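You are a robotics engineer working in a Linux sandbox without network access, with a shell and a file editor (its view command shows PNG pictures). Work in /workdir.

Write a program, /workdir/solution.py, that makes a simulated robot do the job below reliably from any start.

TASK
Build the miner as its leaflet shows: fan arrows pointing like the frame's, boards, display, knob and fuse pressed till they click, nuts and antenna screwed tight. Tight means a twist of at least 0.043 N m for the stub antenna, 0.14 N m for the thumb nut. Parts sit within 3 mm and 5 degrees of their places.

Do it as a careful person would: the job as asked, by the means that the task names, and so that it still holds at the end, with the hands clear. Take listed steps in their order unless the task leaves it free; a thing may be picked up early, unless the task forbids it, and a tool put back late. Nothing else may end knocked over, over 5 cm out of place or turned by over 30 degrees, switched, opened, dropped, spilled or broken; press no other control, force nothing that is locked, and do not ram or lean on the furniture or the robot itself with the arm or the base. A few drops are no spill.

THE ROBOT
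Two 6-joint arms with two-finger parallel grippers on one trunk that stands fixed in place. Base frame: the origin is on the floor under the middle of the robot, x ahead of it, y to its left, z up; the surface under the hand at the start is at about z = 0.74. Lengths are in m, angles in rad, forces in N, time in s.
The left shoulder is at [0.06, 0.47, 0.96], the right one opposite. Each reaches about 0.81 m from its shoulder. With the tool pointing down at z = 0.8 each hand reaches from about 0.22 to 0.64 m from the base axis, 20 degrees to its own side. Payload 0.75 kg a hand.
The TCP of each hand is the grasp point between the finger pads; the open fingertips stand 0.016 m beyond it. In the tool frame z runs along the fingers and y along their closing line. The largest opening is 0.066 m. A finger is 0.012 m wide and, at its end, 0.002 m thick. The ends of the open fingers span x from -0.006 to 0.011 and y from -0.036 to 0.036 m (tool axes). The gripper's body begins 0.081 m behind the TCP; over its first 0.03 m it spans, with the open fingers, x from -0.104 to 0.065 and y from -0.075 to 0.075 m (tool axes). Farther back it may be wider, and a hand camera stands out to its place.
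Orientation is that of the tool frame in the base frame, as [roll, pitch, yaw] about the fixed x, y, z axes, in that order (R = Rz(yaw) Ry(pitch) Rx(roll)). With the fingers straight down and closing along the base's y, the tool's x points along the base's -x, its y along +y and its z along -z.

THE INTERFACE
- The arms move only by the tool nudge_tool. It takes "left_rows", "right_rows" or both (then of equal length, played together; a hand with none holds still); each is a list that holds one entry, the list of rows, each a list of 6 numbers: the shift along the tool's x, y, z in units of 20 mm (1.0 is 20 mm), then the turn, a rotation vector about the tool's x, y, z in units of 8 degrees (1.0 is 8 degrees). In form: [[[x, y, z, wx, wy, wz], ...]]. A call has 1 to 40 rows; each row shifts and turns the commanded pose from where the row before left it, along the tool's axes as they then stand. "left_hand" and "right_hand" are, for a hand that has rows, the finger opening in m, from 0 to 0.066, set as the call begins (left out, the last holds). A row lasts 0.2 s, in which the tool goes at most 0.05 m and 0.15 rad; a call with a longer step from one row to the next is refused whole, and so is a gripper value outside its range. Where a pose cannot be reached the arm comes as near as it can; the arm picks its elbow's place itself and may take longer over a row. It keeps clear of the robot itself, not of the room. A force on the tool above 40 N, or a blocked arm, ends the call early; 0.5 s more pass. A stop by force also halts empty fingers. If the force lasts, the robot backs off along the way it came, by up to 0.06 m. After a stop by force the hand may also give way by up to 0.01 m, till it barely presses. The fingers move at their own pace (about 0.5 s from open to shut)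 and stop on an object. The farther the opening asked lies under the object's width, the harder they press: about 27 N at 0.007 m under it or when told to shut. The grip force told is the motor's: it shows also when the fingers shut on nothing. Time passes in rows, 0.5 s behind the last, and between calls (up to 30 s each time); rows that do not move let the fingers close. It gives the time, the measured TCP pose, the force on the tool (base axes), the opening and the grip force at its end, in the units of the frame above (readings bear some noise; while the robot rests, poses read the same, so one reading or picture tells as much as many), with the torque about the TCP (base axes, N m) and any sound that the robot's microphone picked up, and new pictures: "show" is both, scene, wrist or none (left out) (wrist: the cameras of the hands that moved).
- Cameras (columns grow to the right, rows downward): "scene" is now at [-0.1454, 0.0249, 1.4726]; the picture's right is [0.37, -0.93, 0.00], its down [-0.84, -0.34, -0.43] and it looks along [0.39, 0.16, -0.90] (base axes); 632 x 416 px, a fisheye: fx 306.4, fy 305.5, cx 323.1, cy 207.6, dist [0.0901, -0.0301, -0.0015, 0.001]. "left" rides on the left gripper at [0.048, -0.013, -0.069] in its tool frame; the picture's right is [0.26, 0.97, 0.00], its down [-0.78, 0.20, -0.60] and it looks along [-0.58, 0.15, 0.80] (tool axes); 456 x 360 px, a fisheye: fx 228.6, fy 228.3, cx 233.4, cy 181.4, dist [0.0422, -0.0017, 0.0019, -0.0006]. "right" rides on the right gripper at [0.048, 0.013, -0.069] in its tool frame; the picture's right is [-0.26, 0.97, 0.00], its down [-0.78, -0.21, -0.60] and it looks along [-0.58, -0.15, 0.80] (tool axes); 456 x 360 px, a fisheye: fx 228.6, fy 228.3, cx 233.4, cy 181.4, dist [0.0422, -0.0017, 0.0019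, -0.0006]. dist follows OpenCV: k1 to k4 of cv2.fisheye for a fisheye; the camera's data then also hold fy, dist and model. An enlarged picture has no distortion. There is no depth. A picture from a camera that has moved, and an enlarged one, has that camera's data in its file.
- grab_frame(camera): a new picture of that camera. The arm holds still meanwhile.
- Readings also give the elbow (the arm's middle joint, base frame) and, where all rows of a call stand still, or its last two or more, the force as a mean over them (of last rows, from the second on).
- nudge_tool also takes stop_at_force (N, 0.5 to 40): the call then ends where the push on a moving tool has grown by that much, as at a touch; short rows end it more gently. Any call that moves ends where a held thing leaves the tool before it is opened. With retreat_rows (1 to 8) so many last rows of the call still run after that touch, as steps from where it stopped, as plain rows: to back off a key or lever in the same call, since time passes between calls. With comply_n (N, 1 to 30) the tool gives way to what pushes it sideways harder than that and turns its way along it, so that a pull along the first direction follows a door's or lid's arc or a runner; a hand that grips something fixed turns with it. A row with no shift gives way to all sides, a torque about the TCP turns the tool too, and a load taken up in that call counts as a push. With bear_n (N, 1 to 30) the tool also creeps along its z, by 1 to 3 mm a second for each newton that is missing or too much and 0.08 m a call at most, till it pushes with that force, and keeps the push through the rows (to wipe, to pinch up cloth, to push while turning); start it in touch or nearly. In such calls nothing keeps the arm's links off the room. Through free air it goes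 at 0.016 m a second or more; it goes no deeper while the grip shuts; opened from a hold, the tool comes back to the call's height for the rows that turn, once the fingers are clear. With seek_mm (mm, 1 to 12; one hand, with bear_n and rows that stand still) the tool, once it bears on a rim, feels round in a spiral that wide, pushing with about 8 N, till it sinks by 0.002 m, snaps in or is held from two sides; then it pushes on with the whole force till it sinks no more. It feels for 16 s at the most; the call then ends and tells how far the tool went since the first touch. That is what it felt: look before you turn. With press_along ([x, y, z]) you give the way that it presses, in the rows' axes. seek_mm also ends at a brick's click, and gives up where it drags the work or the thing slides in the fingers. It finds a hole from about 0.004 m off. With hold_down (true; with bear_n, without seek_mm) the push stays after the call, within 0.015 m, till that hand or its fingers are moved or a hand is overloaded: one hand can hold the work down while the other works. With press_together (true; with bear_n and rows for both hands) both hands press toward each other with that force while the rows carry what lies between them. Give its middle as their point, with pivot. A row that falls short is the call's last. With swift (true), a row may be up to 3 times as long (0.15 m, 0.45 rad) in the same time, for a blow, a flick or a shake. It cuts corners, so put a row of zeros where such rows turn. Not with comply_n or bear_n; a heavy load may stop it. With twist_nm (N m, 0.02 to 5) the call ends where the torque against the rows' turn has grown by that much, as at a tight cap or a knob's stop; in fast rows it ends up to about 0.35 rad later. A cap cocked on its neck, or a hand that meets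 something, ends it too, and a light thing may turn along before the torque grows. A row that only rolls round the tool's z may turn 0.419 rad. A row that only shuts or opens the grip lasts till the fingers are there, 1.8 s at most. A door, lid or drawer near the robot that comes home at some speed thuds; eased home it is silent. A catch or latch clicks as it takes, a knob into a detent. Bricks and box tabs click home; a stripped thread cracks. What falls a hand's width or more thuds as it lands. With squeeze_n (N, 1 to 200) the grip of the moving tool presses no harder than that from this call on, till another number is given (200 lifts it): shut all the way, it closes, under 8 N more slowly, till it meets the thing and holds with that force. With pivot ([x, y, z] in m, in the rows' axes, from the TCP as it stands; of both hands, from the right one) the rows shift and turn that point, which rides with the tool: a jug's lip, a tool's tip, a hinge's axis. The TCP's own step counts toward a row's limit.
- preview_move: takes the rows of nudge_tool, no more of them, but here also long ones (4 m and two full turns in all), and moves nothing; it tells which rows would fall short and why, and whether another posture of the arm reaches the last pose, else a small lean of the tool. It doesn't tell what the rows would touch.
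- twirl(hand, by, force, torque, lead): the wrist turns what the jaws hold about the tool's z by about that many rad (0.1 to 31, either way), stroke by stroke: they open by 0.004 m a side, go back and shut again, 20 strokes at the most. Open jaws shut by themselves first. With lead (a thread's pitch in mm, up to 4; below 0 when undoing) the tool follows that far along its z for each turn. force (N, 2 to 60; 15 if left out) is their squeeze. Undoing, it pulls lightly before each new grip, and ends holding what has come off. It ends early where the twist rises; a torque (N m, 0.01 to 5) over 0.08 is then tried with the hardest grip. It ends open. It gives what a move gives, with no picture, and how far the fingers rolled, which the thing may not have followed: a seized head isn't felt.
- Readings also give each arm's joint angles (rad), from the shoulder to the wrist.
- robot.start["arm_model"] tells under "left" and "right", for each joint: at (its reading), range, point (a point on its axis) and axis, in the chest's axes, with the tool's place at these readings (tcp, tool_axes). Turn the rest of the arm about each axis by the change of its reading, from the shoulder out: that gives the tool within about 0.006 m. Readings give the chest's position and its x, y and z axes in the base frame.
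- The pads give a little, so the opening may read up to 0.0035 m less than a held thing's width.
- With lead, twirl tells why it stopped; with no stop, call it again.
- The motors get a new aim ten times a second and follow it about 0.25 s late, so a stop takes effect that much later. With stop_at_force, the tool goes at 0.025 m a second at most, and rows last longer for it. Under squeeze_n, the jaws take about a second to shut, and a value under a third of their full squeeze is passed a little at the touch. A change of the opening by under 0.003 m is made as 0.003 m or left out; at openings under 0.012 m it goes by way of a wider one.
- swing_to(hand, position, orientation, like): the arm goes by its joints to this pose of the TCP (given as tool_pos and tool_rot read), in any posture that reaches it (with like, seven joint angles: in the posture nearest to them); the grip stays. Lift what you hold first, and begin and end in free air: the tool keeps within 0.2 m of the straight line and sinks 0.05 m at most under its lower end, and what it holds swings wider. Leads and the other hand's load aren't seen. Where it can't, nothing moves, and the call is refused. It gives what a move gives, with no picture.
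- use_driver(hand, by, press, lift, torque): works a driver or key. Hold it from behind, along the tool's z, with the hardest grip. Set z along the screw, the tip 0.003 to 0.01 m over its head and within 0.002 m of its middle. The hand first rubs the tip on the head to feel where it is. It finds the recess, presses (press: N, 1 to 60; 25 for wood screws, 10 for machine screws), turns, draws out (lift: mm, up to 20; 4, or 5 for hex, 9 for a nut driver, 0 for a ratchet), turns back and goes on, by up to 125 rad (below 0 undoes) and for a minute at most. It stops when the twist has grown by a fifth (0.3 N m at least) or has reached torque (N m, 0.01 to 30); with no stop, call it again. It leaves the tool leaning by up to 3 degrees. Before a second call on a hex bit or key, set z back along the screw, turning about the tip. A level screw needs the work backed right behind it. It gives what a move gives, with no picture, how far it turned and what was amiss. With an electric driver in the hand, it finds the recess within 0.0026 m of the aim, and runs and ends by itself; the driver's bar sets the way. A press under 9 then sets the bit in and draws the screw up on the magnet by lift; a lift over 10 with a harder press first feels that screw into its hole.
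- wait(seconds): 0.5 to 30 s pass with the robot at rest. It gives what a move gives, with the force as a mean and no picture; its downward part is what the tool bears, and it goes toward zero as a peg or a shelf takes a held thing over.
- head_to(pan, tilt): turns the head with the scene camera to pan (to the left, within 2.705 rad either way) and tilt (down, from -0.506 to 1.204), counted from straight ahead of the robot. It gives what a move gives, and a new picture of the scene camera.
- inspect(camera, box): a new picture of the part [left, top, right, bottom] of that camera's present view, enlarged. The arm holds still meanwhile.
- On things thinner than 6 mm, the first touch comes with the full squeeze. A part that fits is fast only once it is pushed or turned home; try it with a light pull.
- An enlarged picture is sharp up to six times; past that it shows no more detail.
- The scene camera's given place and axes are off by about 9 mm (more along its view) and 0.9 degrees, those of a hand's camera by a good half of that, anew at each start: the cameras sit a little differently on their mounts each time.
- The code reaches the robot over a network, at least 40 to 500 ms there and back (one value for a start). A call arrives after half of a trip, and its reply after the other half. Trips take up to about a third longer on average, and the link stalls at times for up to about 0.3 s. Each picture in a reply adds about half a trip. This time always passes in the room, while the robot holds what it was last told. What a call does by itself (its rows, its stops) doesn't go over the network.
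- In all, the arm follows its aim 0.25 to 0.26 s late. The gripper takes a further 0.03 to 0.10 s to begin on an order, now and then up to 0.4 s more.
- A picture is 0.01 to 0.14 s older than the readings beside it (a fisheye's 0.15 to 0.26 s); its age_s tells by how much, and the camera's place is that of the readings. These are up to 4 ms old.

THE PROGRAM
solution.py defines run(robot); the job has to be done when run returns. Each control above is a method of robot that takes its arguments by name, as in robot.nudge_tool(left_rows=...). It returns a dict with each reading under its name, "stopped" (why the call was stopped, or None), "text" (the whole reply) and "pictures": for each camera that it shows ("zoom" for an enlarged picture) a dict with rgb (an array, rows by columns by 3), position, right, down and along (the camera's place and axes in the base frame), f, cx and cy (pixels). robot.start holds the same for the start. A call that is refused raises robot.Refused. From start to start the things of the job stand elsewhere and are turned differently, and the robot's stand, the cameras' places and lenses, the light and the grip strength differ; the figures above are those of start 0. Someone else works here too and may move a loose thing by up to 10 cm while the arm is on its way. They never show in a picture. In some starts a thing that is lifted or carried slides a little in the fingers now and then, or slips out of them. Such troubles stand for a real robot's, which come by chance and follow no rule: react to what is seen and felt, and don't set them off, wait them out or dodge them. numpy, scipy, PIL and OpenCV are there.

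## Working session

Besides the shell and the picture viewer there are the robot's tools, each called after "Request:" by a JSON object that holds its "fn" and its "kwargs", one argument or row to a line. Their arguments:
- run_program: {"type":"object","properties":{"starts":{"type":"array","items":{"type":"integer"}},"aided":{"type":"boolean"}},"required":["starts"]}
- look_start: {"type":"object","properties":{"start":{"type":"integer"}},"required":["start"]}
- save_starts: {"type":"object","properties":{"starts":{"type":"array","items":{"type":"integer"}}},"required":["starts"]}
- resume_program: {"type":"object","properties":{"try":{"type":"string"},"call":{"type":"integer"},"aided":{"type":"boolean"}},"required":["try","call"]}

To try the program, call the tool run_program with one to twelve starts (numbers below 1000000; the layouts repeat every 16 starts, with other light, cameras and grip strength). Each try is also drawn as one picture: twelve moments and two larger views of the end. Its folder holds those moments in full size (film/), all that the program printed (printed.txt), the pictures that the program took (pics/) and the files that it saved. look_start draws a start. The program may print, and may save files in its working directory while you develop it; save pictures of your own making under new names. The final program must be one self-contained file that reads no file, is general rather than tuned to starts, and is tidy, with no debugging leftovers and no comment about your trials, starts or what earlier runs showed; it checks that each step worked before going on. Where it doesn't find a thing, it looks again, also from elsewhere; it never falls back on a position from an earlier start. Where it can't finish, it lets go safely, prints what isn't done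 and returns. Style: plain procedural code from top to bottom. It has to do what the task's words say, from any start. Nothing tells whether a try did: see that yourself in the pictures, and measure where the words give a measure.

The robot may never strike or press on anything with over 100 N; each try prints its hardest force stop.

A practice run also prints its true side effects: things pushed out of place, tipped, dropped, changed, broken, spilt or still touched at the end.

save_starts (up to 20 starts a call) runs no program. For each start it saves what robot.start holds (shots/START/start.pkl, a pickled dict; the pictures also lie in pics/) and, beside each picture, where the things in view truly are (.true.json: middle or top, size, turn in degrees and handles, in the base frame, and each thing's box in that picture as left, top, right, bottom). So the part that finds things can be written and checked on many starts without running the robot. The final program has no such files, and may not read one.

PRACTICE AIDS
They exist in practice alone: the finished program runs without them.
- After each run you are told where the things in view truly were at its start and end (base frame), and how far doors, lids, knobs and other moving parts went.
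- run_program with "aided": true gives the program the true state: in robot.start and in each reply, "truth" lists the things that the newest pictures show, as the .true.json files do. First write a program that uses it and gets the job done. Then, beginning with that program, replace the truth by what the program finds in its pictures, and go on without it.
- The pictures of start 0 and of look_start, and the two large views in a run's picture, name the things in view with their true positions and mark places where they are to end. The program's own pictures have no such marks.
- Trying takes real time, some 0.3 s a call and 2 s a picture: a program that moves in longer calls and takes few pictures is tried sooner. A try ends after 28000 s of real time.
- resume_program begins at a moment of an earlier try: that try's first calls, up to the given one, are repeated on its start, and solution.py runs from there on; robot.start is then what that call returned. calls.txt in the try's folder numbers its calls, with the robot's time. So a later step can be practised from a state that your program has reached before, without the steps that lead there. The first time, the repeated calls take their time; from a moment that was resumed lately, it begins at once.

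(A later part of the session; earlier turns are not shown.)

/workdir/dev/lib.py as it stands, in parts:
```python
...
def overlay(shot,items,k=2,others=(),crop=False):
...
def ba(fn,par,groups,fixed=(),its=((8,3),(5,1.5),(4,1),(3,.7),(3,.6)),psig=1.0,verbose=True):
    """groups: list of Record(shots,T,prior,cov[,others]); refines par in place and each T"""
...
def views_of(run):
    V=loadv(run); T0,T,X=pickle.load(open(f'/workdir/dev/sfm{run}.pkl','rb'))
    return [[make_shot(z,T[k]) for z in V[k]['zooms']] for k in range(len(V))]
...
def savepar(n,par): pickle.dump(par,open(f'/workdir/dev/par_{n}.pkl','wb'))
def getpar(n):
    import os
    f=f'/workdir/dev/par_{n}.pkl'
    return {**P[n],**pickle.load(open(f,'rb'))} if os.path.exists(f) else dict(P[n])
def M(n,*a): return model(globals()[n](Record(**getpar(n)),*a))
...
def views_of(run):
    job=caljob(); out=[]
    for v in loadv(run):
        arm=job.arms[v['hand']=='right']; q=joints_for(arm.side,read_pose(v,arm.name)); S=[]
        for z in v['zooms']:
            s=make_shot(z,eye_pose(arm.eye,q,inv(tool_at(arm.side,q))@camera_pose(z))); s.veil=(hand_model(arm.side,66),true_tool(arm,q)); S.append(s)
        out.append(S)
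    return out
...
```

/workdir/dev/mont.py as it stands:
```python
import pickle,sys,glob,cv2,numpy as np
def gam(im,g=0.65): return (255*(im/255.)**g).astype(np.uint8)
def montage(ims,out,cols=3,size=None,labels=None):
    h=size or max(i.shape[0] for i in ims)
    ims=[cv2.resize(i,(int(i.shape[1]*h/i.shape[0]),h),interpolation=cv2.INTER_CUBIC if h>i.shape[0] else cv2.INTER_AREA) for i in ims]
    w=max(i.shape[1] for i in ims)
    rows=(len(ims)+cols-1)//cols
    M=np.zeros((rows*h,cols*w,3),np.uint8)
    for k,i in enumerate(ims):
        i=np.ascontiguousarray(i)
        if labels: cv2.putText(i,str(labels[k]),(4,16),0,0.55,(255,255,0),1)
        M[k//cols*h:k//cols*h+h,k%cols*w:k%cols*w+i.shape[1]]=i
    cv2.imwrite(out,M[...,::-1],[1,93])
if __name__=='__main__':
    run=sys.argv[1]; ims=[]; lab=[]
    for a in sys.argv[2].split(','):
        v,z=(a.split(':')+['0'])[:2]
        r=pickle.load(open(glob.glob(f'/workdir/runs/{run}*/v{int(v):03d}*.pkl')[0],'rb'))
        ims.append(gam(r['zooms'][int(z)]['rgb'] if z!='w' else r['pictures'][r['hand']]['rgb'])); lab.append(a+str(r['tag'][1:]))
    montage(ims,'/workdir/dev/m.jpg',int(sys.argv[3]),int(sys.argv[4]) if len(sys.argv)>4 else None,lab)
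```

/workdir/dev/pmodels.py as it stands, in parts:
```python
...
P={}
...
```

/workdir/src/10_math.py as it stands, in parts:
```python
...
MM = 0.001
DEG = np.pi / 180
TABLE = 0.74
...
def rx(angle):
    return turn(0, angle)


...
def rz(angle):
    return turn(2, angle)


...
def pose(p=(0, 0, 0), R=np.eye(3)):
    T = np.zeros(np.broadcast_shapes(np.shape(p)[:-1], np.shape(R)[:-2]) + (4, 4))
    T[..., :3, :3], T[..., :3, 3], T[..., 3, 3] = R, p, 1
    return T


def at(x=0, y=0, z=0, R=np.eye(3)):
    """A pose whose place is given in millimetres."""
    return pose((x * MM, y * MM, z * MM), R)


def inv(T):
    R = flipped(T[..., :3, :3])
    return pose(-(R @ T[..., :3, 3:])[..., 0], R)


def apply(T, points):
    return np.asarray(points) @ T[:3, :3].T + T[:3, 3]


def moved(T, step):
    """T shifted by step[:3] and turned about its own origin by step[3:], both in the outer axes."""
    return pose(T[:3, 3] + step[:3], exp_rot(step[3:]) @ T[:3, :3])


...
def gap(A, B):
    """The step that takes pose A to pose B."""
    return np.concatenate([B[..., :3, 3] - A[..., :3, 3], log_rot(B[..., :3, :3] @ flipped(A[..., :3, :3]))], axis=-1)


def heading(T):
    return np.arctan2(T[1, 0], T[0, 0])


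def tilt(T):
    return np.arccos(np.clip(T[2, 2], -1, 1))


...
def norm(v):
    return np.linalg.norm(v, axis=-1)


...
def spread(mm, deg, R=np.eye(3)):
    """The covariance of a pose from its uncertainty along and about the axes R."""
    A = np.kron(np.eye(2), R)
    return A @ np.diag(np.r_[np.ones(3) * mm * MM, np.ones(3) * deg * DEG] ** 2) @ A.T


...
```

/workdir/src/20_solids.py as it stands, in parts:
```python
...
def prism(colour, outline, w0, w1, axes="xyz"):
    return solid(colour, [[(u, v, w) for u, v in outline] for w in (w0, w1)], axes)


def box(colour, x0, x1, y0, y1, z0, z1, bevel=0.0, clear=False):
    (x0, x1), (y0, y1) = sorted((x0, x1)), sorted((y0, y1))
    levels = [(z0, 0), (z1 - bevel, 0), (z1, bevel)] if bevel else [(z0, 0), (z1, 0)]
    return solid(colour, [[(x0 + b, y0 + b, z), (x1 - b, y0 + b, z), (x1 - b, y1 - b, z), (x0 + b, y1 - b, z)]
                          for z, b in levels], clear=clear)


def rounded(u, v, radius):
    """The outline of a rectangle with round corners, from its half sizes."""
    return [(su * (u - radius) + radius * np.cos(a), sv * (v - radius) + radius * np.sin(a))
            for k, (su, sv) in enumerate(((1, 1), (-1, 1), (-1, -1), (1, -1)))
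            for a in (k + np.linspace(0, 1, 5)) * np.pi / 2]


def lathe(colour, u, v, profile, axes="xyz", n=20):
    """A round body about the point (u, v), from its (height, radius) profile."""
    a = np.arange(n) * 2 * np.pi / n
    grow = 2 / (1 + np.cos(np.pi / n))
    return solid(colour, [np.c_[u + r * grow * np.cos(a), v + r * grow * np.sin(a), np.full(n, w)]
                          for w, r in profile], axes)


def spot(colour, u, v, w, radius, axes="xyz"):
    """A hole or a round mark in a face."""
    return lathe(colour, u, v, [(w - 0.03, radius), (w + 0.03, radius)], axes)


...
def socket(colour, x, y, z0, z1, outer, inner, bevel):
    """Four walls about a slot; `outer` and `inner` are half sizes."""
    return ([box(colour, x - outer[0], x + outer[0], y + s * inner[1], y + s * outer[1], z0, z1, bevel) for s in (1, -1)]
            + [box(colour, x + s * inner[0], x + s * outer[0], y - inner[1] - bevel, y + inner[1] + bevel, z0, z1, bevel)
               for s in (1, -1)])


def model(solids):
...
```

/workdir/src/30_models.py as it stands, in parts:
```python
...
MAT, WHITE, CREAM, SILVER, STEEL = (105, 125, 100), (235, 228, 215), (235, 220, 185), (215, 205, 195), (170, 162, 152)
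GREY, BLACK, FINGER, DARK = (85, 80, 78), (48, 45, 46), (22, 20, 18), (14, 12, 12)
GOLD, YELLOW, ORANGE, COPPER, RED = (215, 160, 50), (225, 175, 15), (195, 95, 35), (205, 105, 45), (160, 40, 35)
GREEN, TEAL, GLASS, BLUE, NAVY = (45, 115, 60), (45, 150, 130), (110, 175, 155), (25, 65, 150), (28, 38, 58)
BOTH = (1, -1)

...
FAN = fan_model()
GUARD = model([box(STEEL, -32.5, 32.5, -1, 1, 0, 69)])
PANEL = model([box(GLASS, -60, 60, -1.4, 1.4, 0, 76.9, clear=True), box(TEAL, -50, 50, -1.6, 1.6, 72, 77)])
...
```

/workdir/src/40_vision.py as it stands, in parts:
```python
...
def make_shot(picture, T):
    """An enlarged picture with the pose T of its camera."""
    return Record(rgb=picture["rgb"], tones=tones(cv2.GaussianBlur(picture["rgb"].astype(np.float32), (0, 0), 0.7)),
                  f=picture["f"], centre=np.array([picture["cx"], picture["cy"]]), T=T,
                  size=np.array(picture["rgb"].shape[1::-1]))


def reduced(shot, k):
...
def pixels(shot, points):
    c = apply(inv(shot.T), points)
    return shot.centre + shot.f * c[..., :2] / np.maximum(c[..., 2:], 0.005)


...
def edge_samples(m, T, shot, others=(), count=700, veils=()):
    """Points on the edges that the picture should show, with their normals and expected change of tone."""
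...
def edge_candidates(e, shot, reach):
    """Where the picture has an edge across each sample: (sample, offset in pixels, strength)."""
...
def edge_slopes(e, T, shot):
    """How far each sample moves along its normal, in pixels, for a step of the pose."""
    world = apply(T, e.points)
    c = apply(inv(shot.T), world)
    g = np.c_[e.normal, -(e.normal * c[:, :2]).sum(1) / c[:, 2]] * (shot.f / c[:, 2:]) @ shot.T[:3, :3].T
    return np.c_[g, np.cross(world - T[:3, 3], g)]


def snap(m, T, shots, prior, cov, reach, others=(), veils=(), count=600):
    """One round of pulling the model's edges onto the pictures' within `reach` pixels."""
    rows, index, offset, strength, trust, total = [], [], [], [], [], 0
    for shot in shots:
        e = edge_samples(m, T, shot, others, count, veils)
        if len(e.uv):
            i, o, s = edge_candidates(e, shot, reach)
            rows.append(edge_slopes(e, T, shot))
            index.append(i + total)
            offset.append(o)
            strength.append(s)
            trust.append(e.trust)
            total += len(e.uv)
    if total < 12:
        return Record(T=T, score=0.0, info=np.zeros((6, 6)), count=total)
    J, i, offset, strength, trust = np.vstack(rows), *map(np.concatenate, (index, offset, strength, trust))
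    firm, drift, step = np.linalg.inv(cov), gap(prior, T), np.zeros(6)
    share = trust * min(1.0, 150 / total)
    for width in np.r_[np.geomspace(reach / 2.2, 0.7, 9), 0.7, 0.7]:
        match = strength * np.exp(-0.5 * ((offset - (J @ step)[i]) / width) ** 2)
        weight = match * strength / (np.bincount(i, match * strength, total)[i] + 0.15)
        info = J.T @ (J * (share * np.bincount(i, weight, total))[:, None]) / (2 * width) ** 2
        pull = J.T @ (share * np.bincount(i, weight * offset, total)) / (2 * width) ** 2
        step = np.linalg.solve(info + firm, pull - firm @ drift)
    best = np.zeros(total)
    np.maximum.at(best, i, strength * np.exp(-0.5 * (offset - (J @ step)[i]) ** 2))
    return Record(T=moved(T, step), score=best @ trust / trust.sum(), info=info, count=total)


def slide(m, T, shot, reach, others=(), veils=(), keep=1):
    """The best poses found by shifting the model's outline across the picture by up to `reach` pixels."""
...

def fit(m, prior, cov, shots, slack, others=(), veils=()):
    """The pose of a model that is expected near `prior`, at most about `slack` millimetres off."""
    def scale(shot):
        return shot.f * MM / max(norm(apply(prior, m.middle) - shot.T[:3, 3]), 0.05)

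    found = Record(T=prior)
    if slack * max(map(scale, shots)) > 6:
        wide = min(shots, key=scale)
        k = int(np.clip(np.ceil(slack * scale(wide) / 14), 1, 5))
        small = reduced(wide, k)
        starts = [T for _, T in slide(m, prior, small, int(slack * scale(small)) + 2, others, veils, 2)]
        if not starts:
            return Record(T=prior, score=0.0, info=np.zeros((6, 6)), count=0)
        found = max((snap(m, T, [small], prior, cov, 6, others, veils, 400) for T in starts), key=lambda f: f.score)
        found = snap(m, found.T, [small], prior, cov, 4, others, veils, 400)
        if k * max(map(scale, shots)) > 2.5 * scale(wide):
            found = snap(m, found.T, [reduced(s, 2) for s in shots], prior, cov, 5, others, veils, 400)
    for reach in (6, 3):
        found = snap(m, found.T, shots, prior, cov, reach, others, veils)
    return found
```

View /workdir/dev/m.jpg

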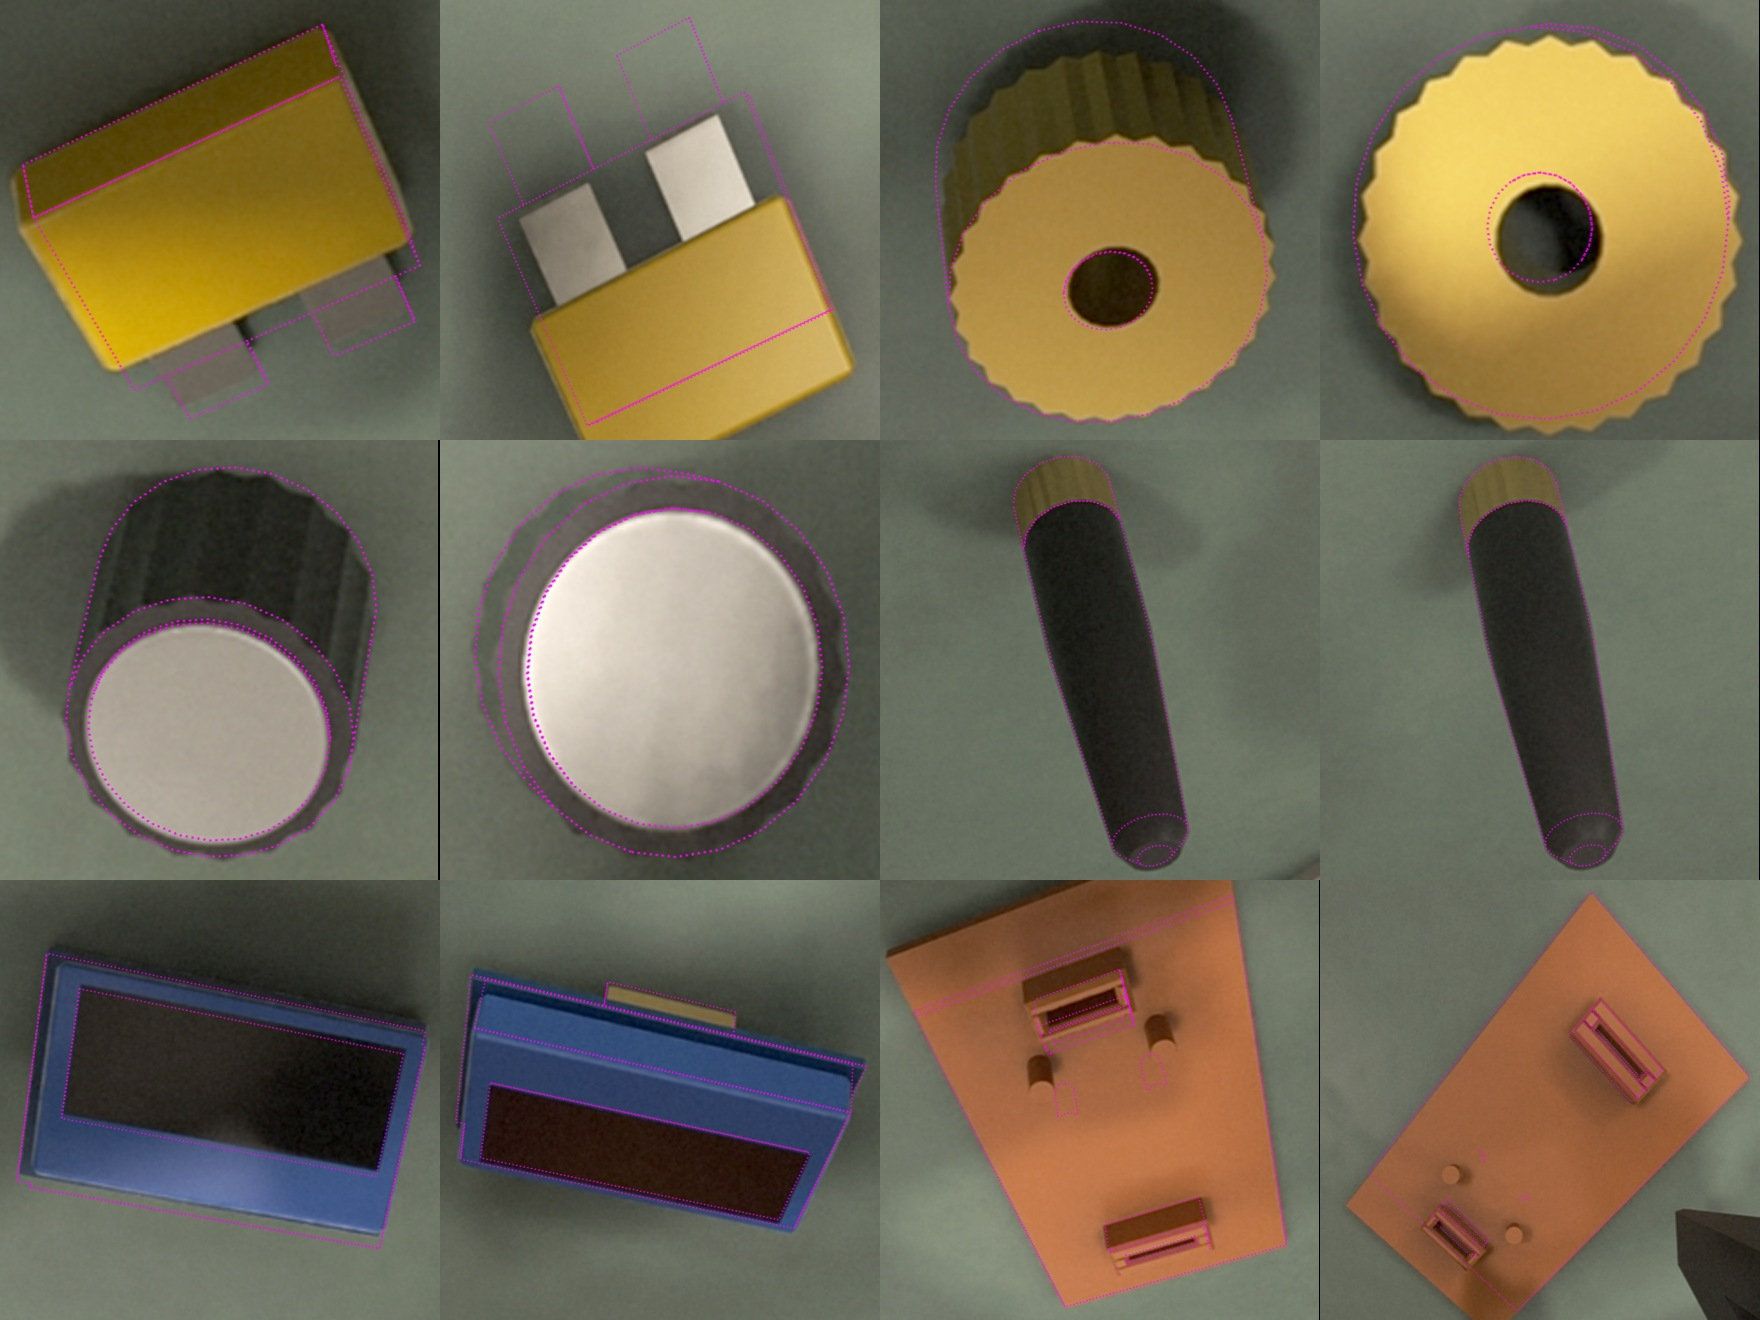

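```bash
cd /workdir && python3 - <<'EOF'
import re
s=open('src/40_vision.py').read()
i=s.index('def fit(m, prior')
s=s[:i]+'''def grain(shot, point):
    """The size of a pixel at a point, in millimetres."""
    return max(apply(inv(shot.T), point)[2], 0.04) / shot.f / MM


def coarse(shot, point, mm):
    """The picture, reduced till a pixel at the point is about `mm` wide."""
    k = int(np.clip(round(mm / grain(shot, point)), 1, 10))
    if k not in shot.smaller:
        shot.smaller[k] = reduced(shot, k)
    return shot.smaller[k]


def fit(m, prior, cov, shot, slack, others=(), veils=()):
    """The pose of a model that is expected near `prior`, at most about `slack` millimetres off."""
    middle, size = apply(prior, m.middle), norm(m.high - m.low) / MM
    found, pixel = Record(T=prior), min(slack / 5, size / 50)
    if slack > 5 * max(pixel, grain(shot, middle)) or slack > 3:
        small = coarse(shot, middle, min(slack / 12, size / 40))
        pixel = grain(small, middle)
        starts = [T for _, T in slide(m, prior, small, int(slack / pixel) + 2, others, veils, 2)] or [prior]
        found = max((snap(m, T, small, prior, cov, 6, others, veils, 300) for T in starts), key=lambda f: f.score)
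    finest = max(grain(shot, middle), 0.16)
    for pixel in np.geomspace(max(pixel, finest), finest, int(np.log2(max(pixel / finest, 1)) + 1.5)):
        found = snap(m, found.T, coarse(shot, middle, pixel), prior, cov, 5, others, veils, 400)
    return snap(m, found.T, coarse(shot, middle, finest), prior, cov, 3, others, veils)


'''
s=s.replace('''size=np.array(picture["rgb"].shape[1::-1]))''','''size=np.array(picture["rgb"].shape[1::-1]), smaller={})''')
a=s.index('def snap('); b=s.index('    firm, drift, step')
s=s[:a]+'''def snap(m, T, shot, prior, cov, reach, others=(), veils=(), count=600):
    """One round of pulling the model's edges onto the picture's within `reach` pixels."""
    e = edge_samples(m, T, shot, others, count, veils)
    total, trust = len(e.uv), e.trust
    if total < 12:
        return Record(T=T, score=0.0, info=np.zeros((6, 6)), count=total)
    J, (i, offset, strength) = edge_slopes(e, T, shot), edge_candidates(e, shot, reach)
'''+s[b:]
s=s.replace("picture\\\\'s","picture's")
open('src/40_vision.py','w').write(s)
s=open('src/70_start.py').read().replace('[shot], ','shot, '); open('src/70_start.py','w').write(s)
EOF
cd dev && cat > r1.py <<'EOF'
from lib import *
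S=views_of('009'); T0=pickle.load(open('Tsmall.pkl','rb')); ims=[]
P['knob'].update(r=8,r1=8,h=13.6,h1=14); P['holder'].update(x=30,y=50,fy=30,dy=-30,py=-17,px=12); P['display'].update(ty=6.5,sx=15,s0=-8,s1=3.5,z0=6,z1=7.4,z2=12.3)
import os
for n in ('fuse','nut','knob','display','holder'): os.remove(f'par_{n}.pkl') if os.path.exists(f'par_{n}.pkl') else 0
for name,ks in (('fuse',range(19,27)),('nut',range(33,41)),('knob',range(56,64)),('display',range(41,54)),('holder',range(27,33))):
    sh=[S[k][0] for k in ks]; m=M(name); T=T0[name]; flat=name in('nut','knob','holder')
    if name=='holder': T=T@at(0,-6,0)
    if name=='fuse':
        C=[pose((.256,-.147,.743),rz(a)@rx(np.pi/2))@at(0,0,-12) for a in np.arange(24)*15*DEG]
        T=max((fit(m,T,spread((4,4,.3),(.5,.5,8)),sh[4],8) for T in C),key=lambda f:f.score).T
    cov=spread((2,2,.7),(.3,.3,1)) if name!='display' else spread((2,2,.7),1.5)
    F=[fit(m,T,cov,s,5) for s in sh]; print(name,[round(f.score,2) for f in F])
    T=moved(T,np.median([gap(T,f.T) for f in F],0))
    if flat: T=pose((*T[:2,3],TABLE),rz(heading(T)))
    G=[Record(shots=[s],T=f.T,prior=T,cov=spread((1.2,1.2,.6),(.3,.3,.4))) for s,f in zip(sh,F)]; p=getpar(name)
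    for it in range(2):
        m=ba(globals()[name],p,G,psig=1.5,its=((14,6),(10,4),(8,3),(5,1.5),(4,1),(3,.7)),verbose=it)
        if not flat:
            T=moved(T,np.median([gap(T,g.T) for g in G],0))
            for g in G: g.prior=T
    savepar(name,p); print('  z',(apply(T,m.corners)[:,2].min()-TABLE)/MM,'tilt',tilt(T)/DEG,np.std([gap(T,g.T) for g in G],0)[:3]/MM)
    ims+=[overlay(g.shots[0],[(m,g.T)],3,crop=True) for g in (G[0],G[len(sh)//2])]
montage(ims,'m.jpg',5,360)
EOF
python3 r1.py
```

```text
fuse [np.float64(0.37), np.float64(0.42), np.float64(0.4), np.float64(0.38), np.float64(0.41), np.float64(0.38), np.float64(0.4), np.float64(0.35)]
x=9.55, y=2.47, z0=6.33, z1=18.67, b=0.01, x0=2.15, x1=7.53, t=0.40
  z -0.3231734934404651 tilt 90.09062651252285 [0.632 0.514 0.282]
nut [np.float64(0.63), np.float64(0.65), np.float64(0.64), np.float64(0.68), np.float64(0.67), np.float64(0.62), np.float64(0.71), np.float64(0.62)]
r=10.12, h=9.30, hr=2.84
  z 0.0 tilt 0.0 [1.217 1.192 0.595]
knob [np.float64(0.48), np.float64(0.34), np.float64(0.54), np.float64(0.43), np.float64(0.38), np.float64(0.47), np.float64(0.36), np.float64(0.51)]
r=8.13, r1=6.57, h=13.14, c=6.57, h1=13.13
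  z 0.0 tilt 0.0 [0.398 0.3   0.161]
display [np.float64(0.51), np.float64(0.53), np.float64(0.52), np.float64(0.54), np.float64(0.49), np.float64(0.51), np.float64(0.45), np.float64(0.48), np.float64(0.52), np.float64(0.46), np.float64(0.48), np.float64(0.53), np.float64(0.51)]
tx=6.14, ty=7.26?, tt=0.26?, z0=6.50, z1=6.51, x=16.85, y0=-8.68, y1=10.01, z2=12.15, b=0.02, sx=14.87, s0=-7.29, s1=3.48
  z -0.11694073700385665 tilt 20.30288550710861 [0.495 0.417 0.34 ]
holder [np.float64(0.6), np.float64(0.61), np.float64(0.59), np.float64(0.61), np.float64(0.61), np.float64(0.59)]
x=30.11, y=50.12, t=2.39, fy=29.98, fz=11.82?, dy=-33.96, dz=11.32, px=11.75, py=-20.95
  z 0.0 tilt 0.0 [0.316 0.221 0.145]
```

View /workdir/dev/m.jpg

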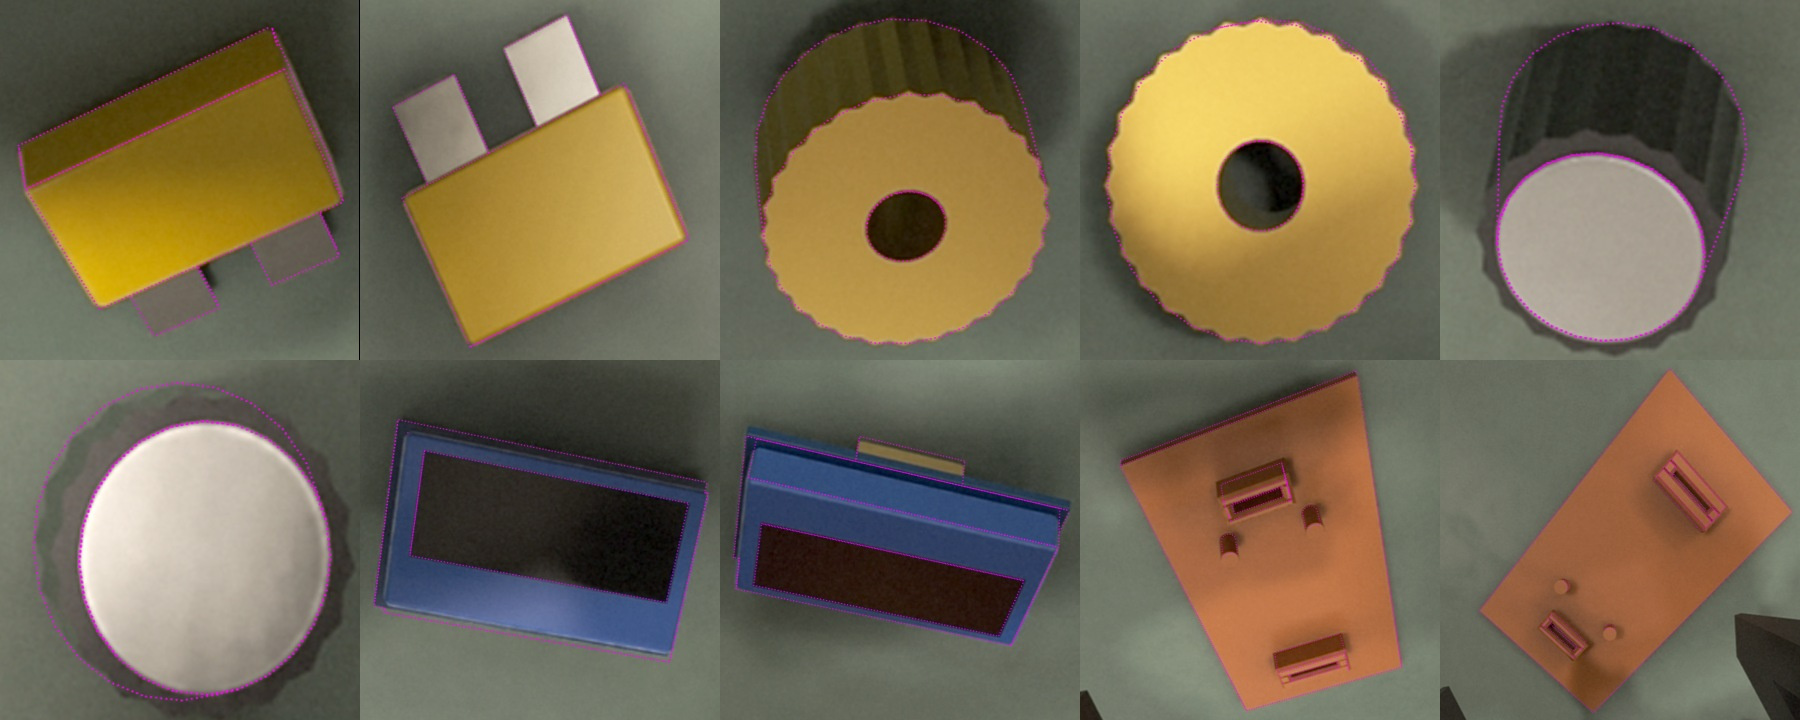

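```bash
cd /workdir && python3 - <<'EOF'
s=open('src/30_models.py').read()
i=s.index('GUARD = model(')
s=s[:i]+'''GUARD = model([box(STEEL, -32.5, 32.5, -1.25, 1.25, 0, 69)]
              + [lathe(GREY, 0, 31, [(s * 1.25 - 0.03, 28), (s * 1.25 + 0.03, 28)], "xzy", 36) for s in BOTH])
PANEL = model([box(GLASS, -60, 60, -1.5, 1.5, 0, 76.9, clear=True), box(TEAL, -52, 52, -1.6, 1.6, 70, 77)])


def board_model():
    solids = [box(NAVY, -51.5, 51.5, -0.85, 0.85, 7, 63.4), box(NAVY, -33, 5, -0.85, 0.85, 0, 7),
              box(SILVER, -44.25, 44.25, -10.9, -0.85, 10, 47.6)]
    for a in BOTH:
        solids += [box(GOLD, a * 25, a * 35, -3.5, 3.5, 56.6, 64.3), lathe(GOLD, a * 30, 0, [(64.3, 1.9), (70.1, 1.9), (72, 0.75)])]
        solids += [box(DARK, a * x - 4, a * x + 4, 0.85, 1.8, z - 4, z + 4) for x in (11, 33) for z in (17.1, 37.4)]
    return model(solids)


BOARD = board_model()
BAR = model([box(COPPER, -30, 30, -6, 6, 0, 8)] + [spot(DARK, x, 0, 8, 2.4) for x in (-22, 0, 22)])
BOARD_HOLES = ((-28, 16), (6, 16), (-28, -16), (28, -16))


def fuse_socket(colour, x, y, z0, z1):
    return socket(colour, x, y, z0, z1, (11.6, 4.6), (8.1, 1.1), 0.6)


def display_socket(colour, post_colour, x, y, z0, z1, posts):
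    return (socket(colour, x, y, z0, z1, (8.2, 3), (6.5, 1.25), 0.85)
            + [lathe(post_colour, x + u, y + v, [(z0, 2), (z1, 2)]) for u, v in posts])


def deck_model():
    solids = [prism(SILVER, rounded(85, 45, 3), 0, 2), box(BLACK, -33.8, 33.8, 26.2, 33.8, 20, 27.9, 0.75),
              lathe(GOLD, -64, 24, [(2, 4.9), (5, 4.9)]), lathe(GOLD, -64, 24, [(5, 2.9), (9.3, 2.9), (10.3, 1.9)])]
    for a in BOTH:
        solids += [spot(DARK, a * 70, a * 38, 2, 2.8), box(BLACK, a * 25, a * 32, 26.2, 33.8, 2, 20)]
    for x, y in BOARD_HOLES:
        solids += [lathe(GOLD, x - 6, y - 16, [(2, 3), (8, 3)]), lathe(GOLD, x - 6, y - 16, [(8, 1.4), (11.3, 1.4), (12.5, 0.4)])]
    return model(solids + fuse_socket(BLACK, 59, -22, 2, 12))


DECK = deck_model()
NUT = model([lathe(GOLD, 0, 0, [(0, 5), (4, 5)]), lathe(GOLD, 0, 0, [(4, 9.9), (13, 9.9)], n=24), spot(DARK, 0, 0, 13, 2.75)])
CONTROL = model([prism(RED, rounded(32, 20, 2), 0, 1.6), box(STEEL, 14, 26, -4, 8, 1.6, 7),
                 lathe(STEEL, 20, 2, [(7, 2.9), (15.7, 2.9), (17.1, 1.85)])]
                + [spot(GREY, x, y, 1.6, 1.7) for x, y in BOARD_HOLES]
                + display_socket(BLACK, WHITE, -10, 6, 1.6, 8.6, ((-14, -13), (14, -13))))
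DISPLAY = model([box(GOLD, -6.1, 6.1, 5.7, 7.3, 0, 6), box(SEA, -18, 18, -10, 10, 6, 7.2),
                 box(BLUE, -17, 17, -9, 9, 7.2, 12), box(DARK, -15, 15, -7.7, 3.1, 11.97, 12.03)])
KNOB = model([lathe(BLACK, 0, 0, [(0, 7.9), (13.3, 7.9)], n=24), lathe(SILVER, 0, 0, [(13.3, 6.5), (13.6, 6.5)], n=24)])
ANTENNA = model([lathe(BRASS, 0, 0, [(0, 6.4), (8, 6.4)], n=16),
                 lathe(BLACK, 0, 0, [(8, 6.3), (26, 6.3), (53.7, 4.3), (56, 2.9)], n=16)])
FUSE = model([box(YELLOW, -9.55, 9.55, -2.5, 2.5, 6.4, 18.7)] + [box(SILVER, a * 2.15, a * 7.5, -0.4, 0.4, 0, 6.4) for a in BOTH])


def rack_model(length, width, height, slots):
    """A plate with two slotted posts for each (place, half length, half thickness) of `slots`."""
    solids = [box(PLATE, -length, length, -width, width, 0, 4)]
    for y, reach, half in slots:
        for a in BOTH:
            solids.append(box(ORANGE, a * reach, a * (reach + 3.1), y - half - 3, y + half + 3, 4, height))
            solids += [box(ORANGE, a * (reach - 4.2), a * reach, y + b * half, y + b * (half + 3), 4, height) for b in BOTH]
    return model(solids)


PANEL_RACK = rack_model(68, 58, 24, [(-42, 33.4, 1.6), (-14, 33.4, 1.6), (14, 60.9, 1.8), (42, 60.9, 1.8)])
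BOARD_RACK = rack_model(59.4, 52, 28, [(y, 52.3, 1.2) for y in (-36, 0, 36)])
HOLDER = model([box(ORANGE, -30, 30, -50, 50, 0, 3)] + fuse_socket(ORANGE, 0, 30, 3, 12)
               + display_socket(ORANGE, ORANGE, 0, -34, 3, 11.3, ((-12, 13), (12, 13))))

'''
s=s.replace('BOTH = (1, -1)','SEA, BRASS, PLATE = (10, 45, 85), (175, 145, 65), (140, 128, 122)\nBOTH = (1, -1)')
open('src/30_models.py','w').write(s)
EOF
cd dev && python3 - <<'EOF'
import cv2,numpy as np
from mont import montage
ims=[]
for k in range(16):
    im=cv2.imread(f'top{k}.png')[...,::-1].copy()
    c=im[200:620,400:900].copy(); cv2.circle(c,(250,300),3,(255,0,255),-1); cv2.circle(c,(250,300),96,(255,0,255),1); ims.append(c)
montage(ims,'m.jpg',4,378,list(range(16)))
EOF
```

```text
(no output)
```

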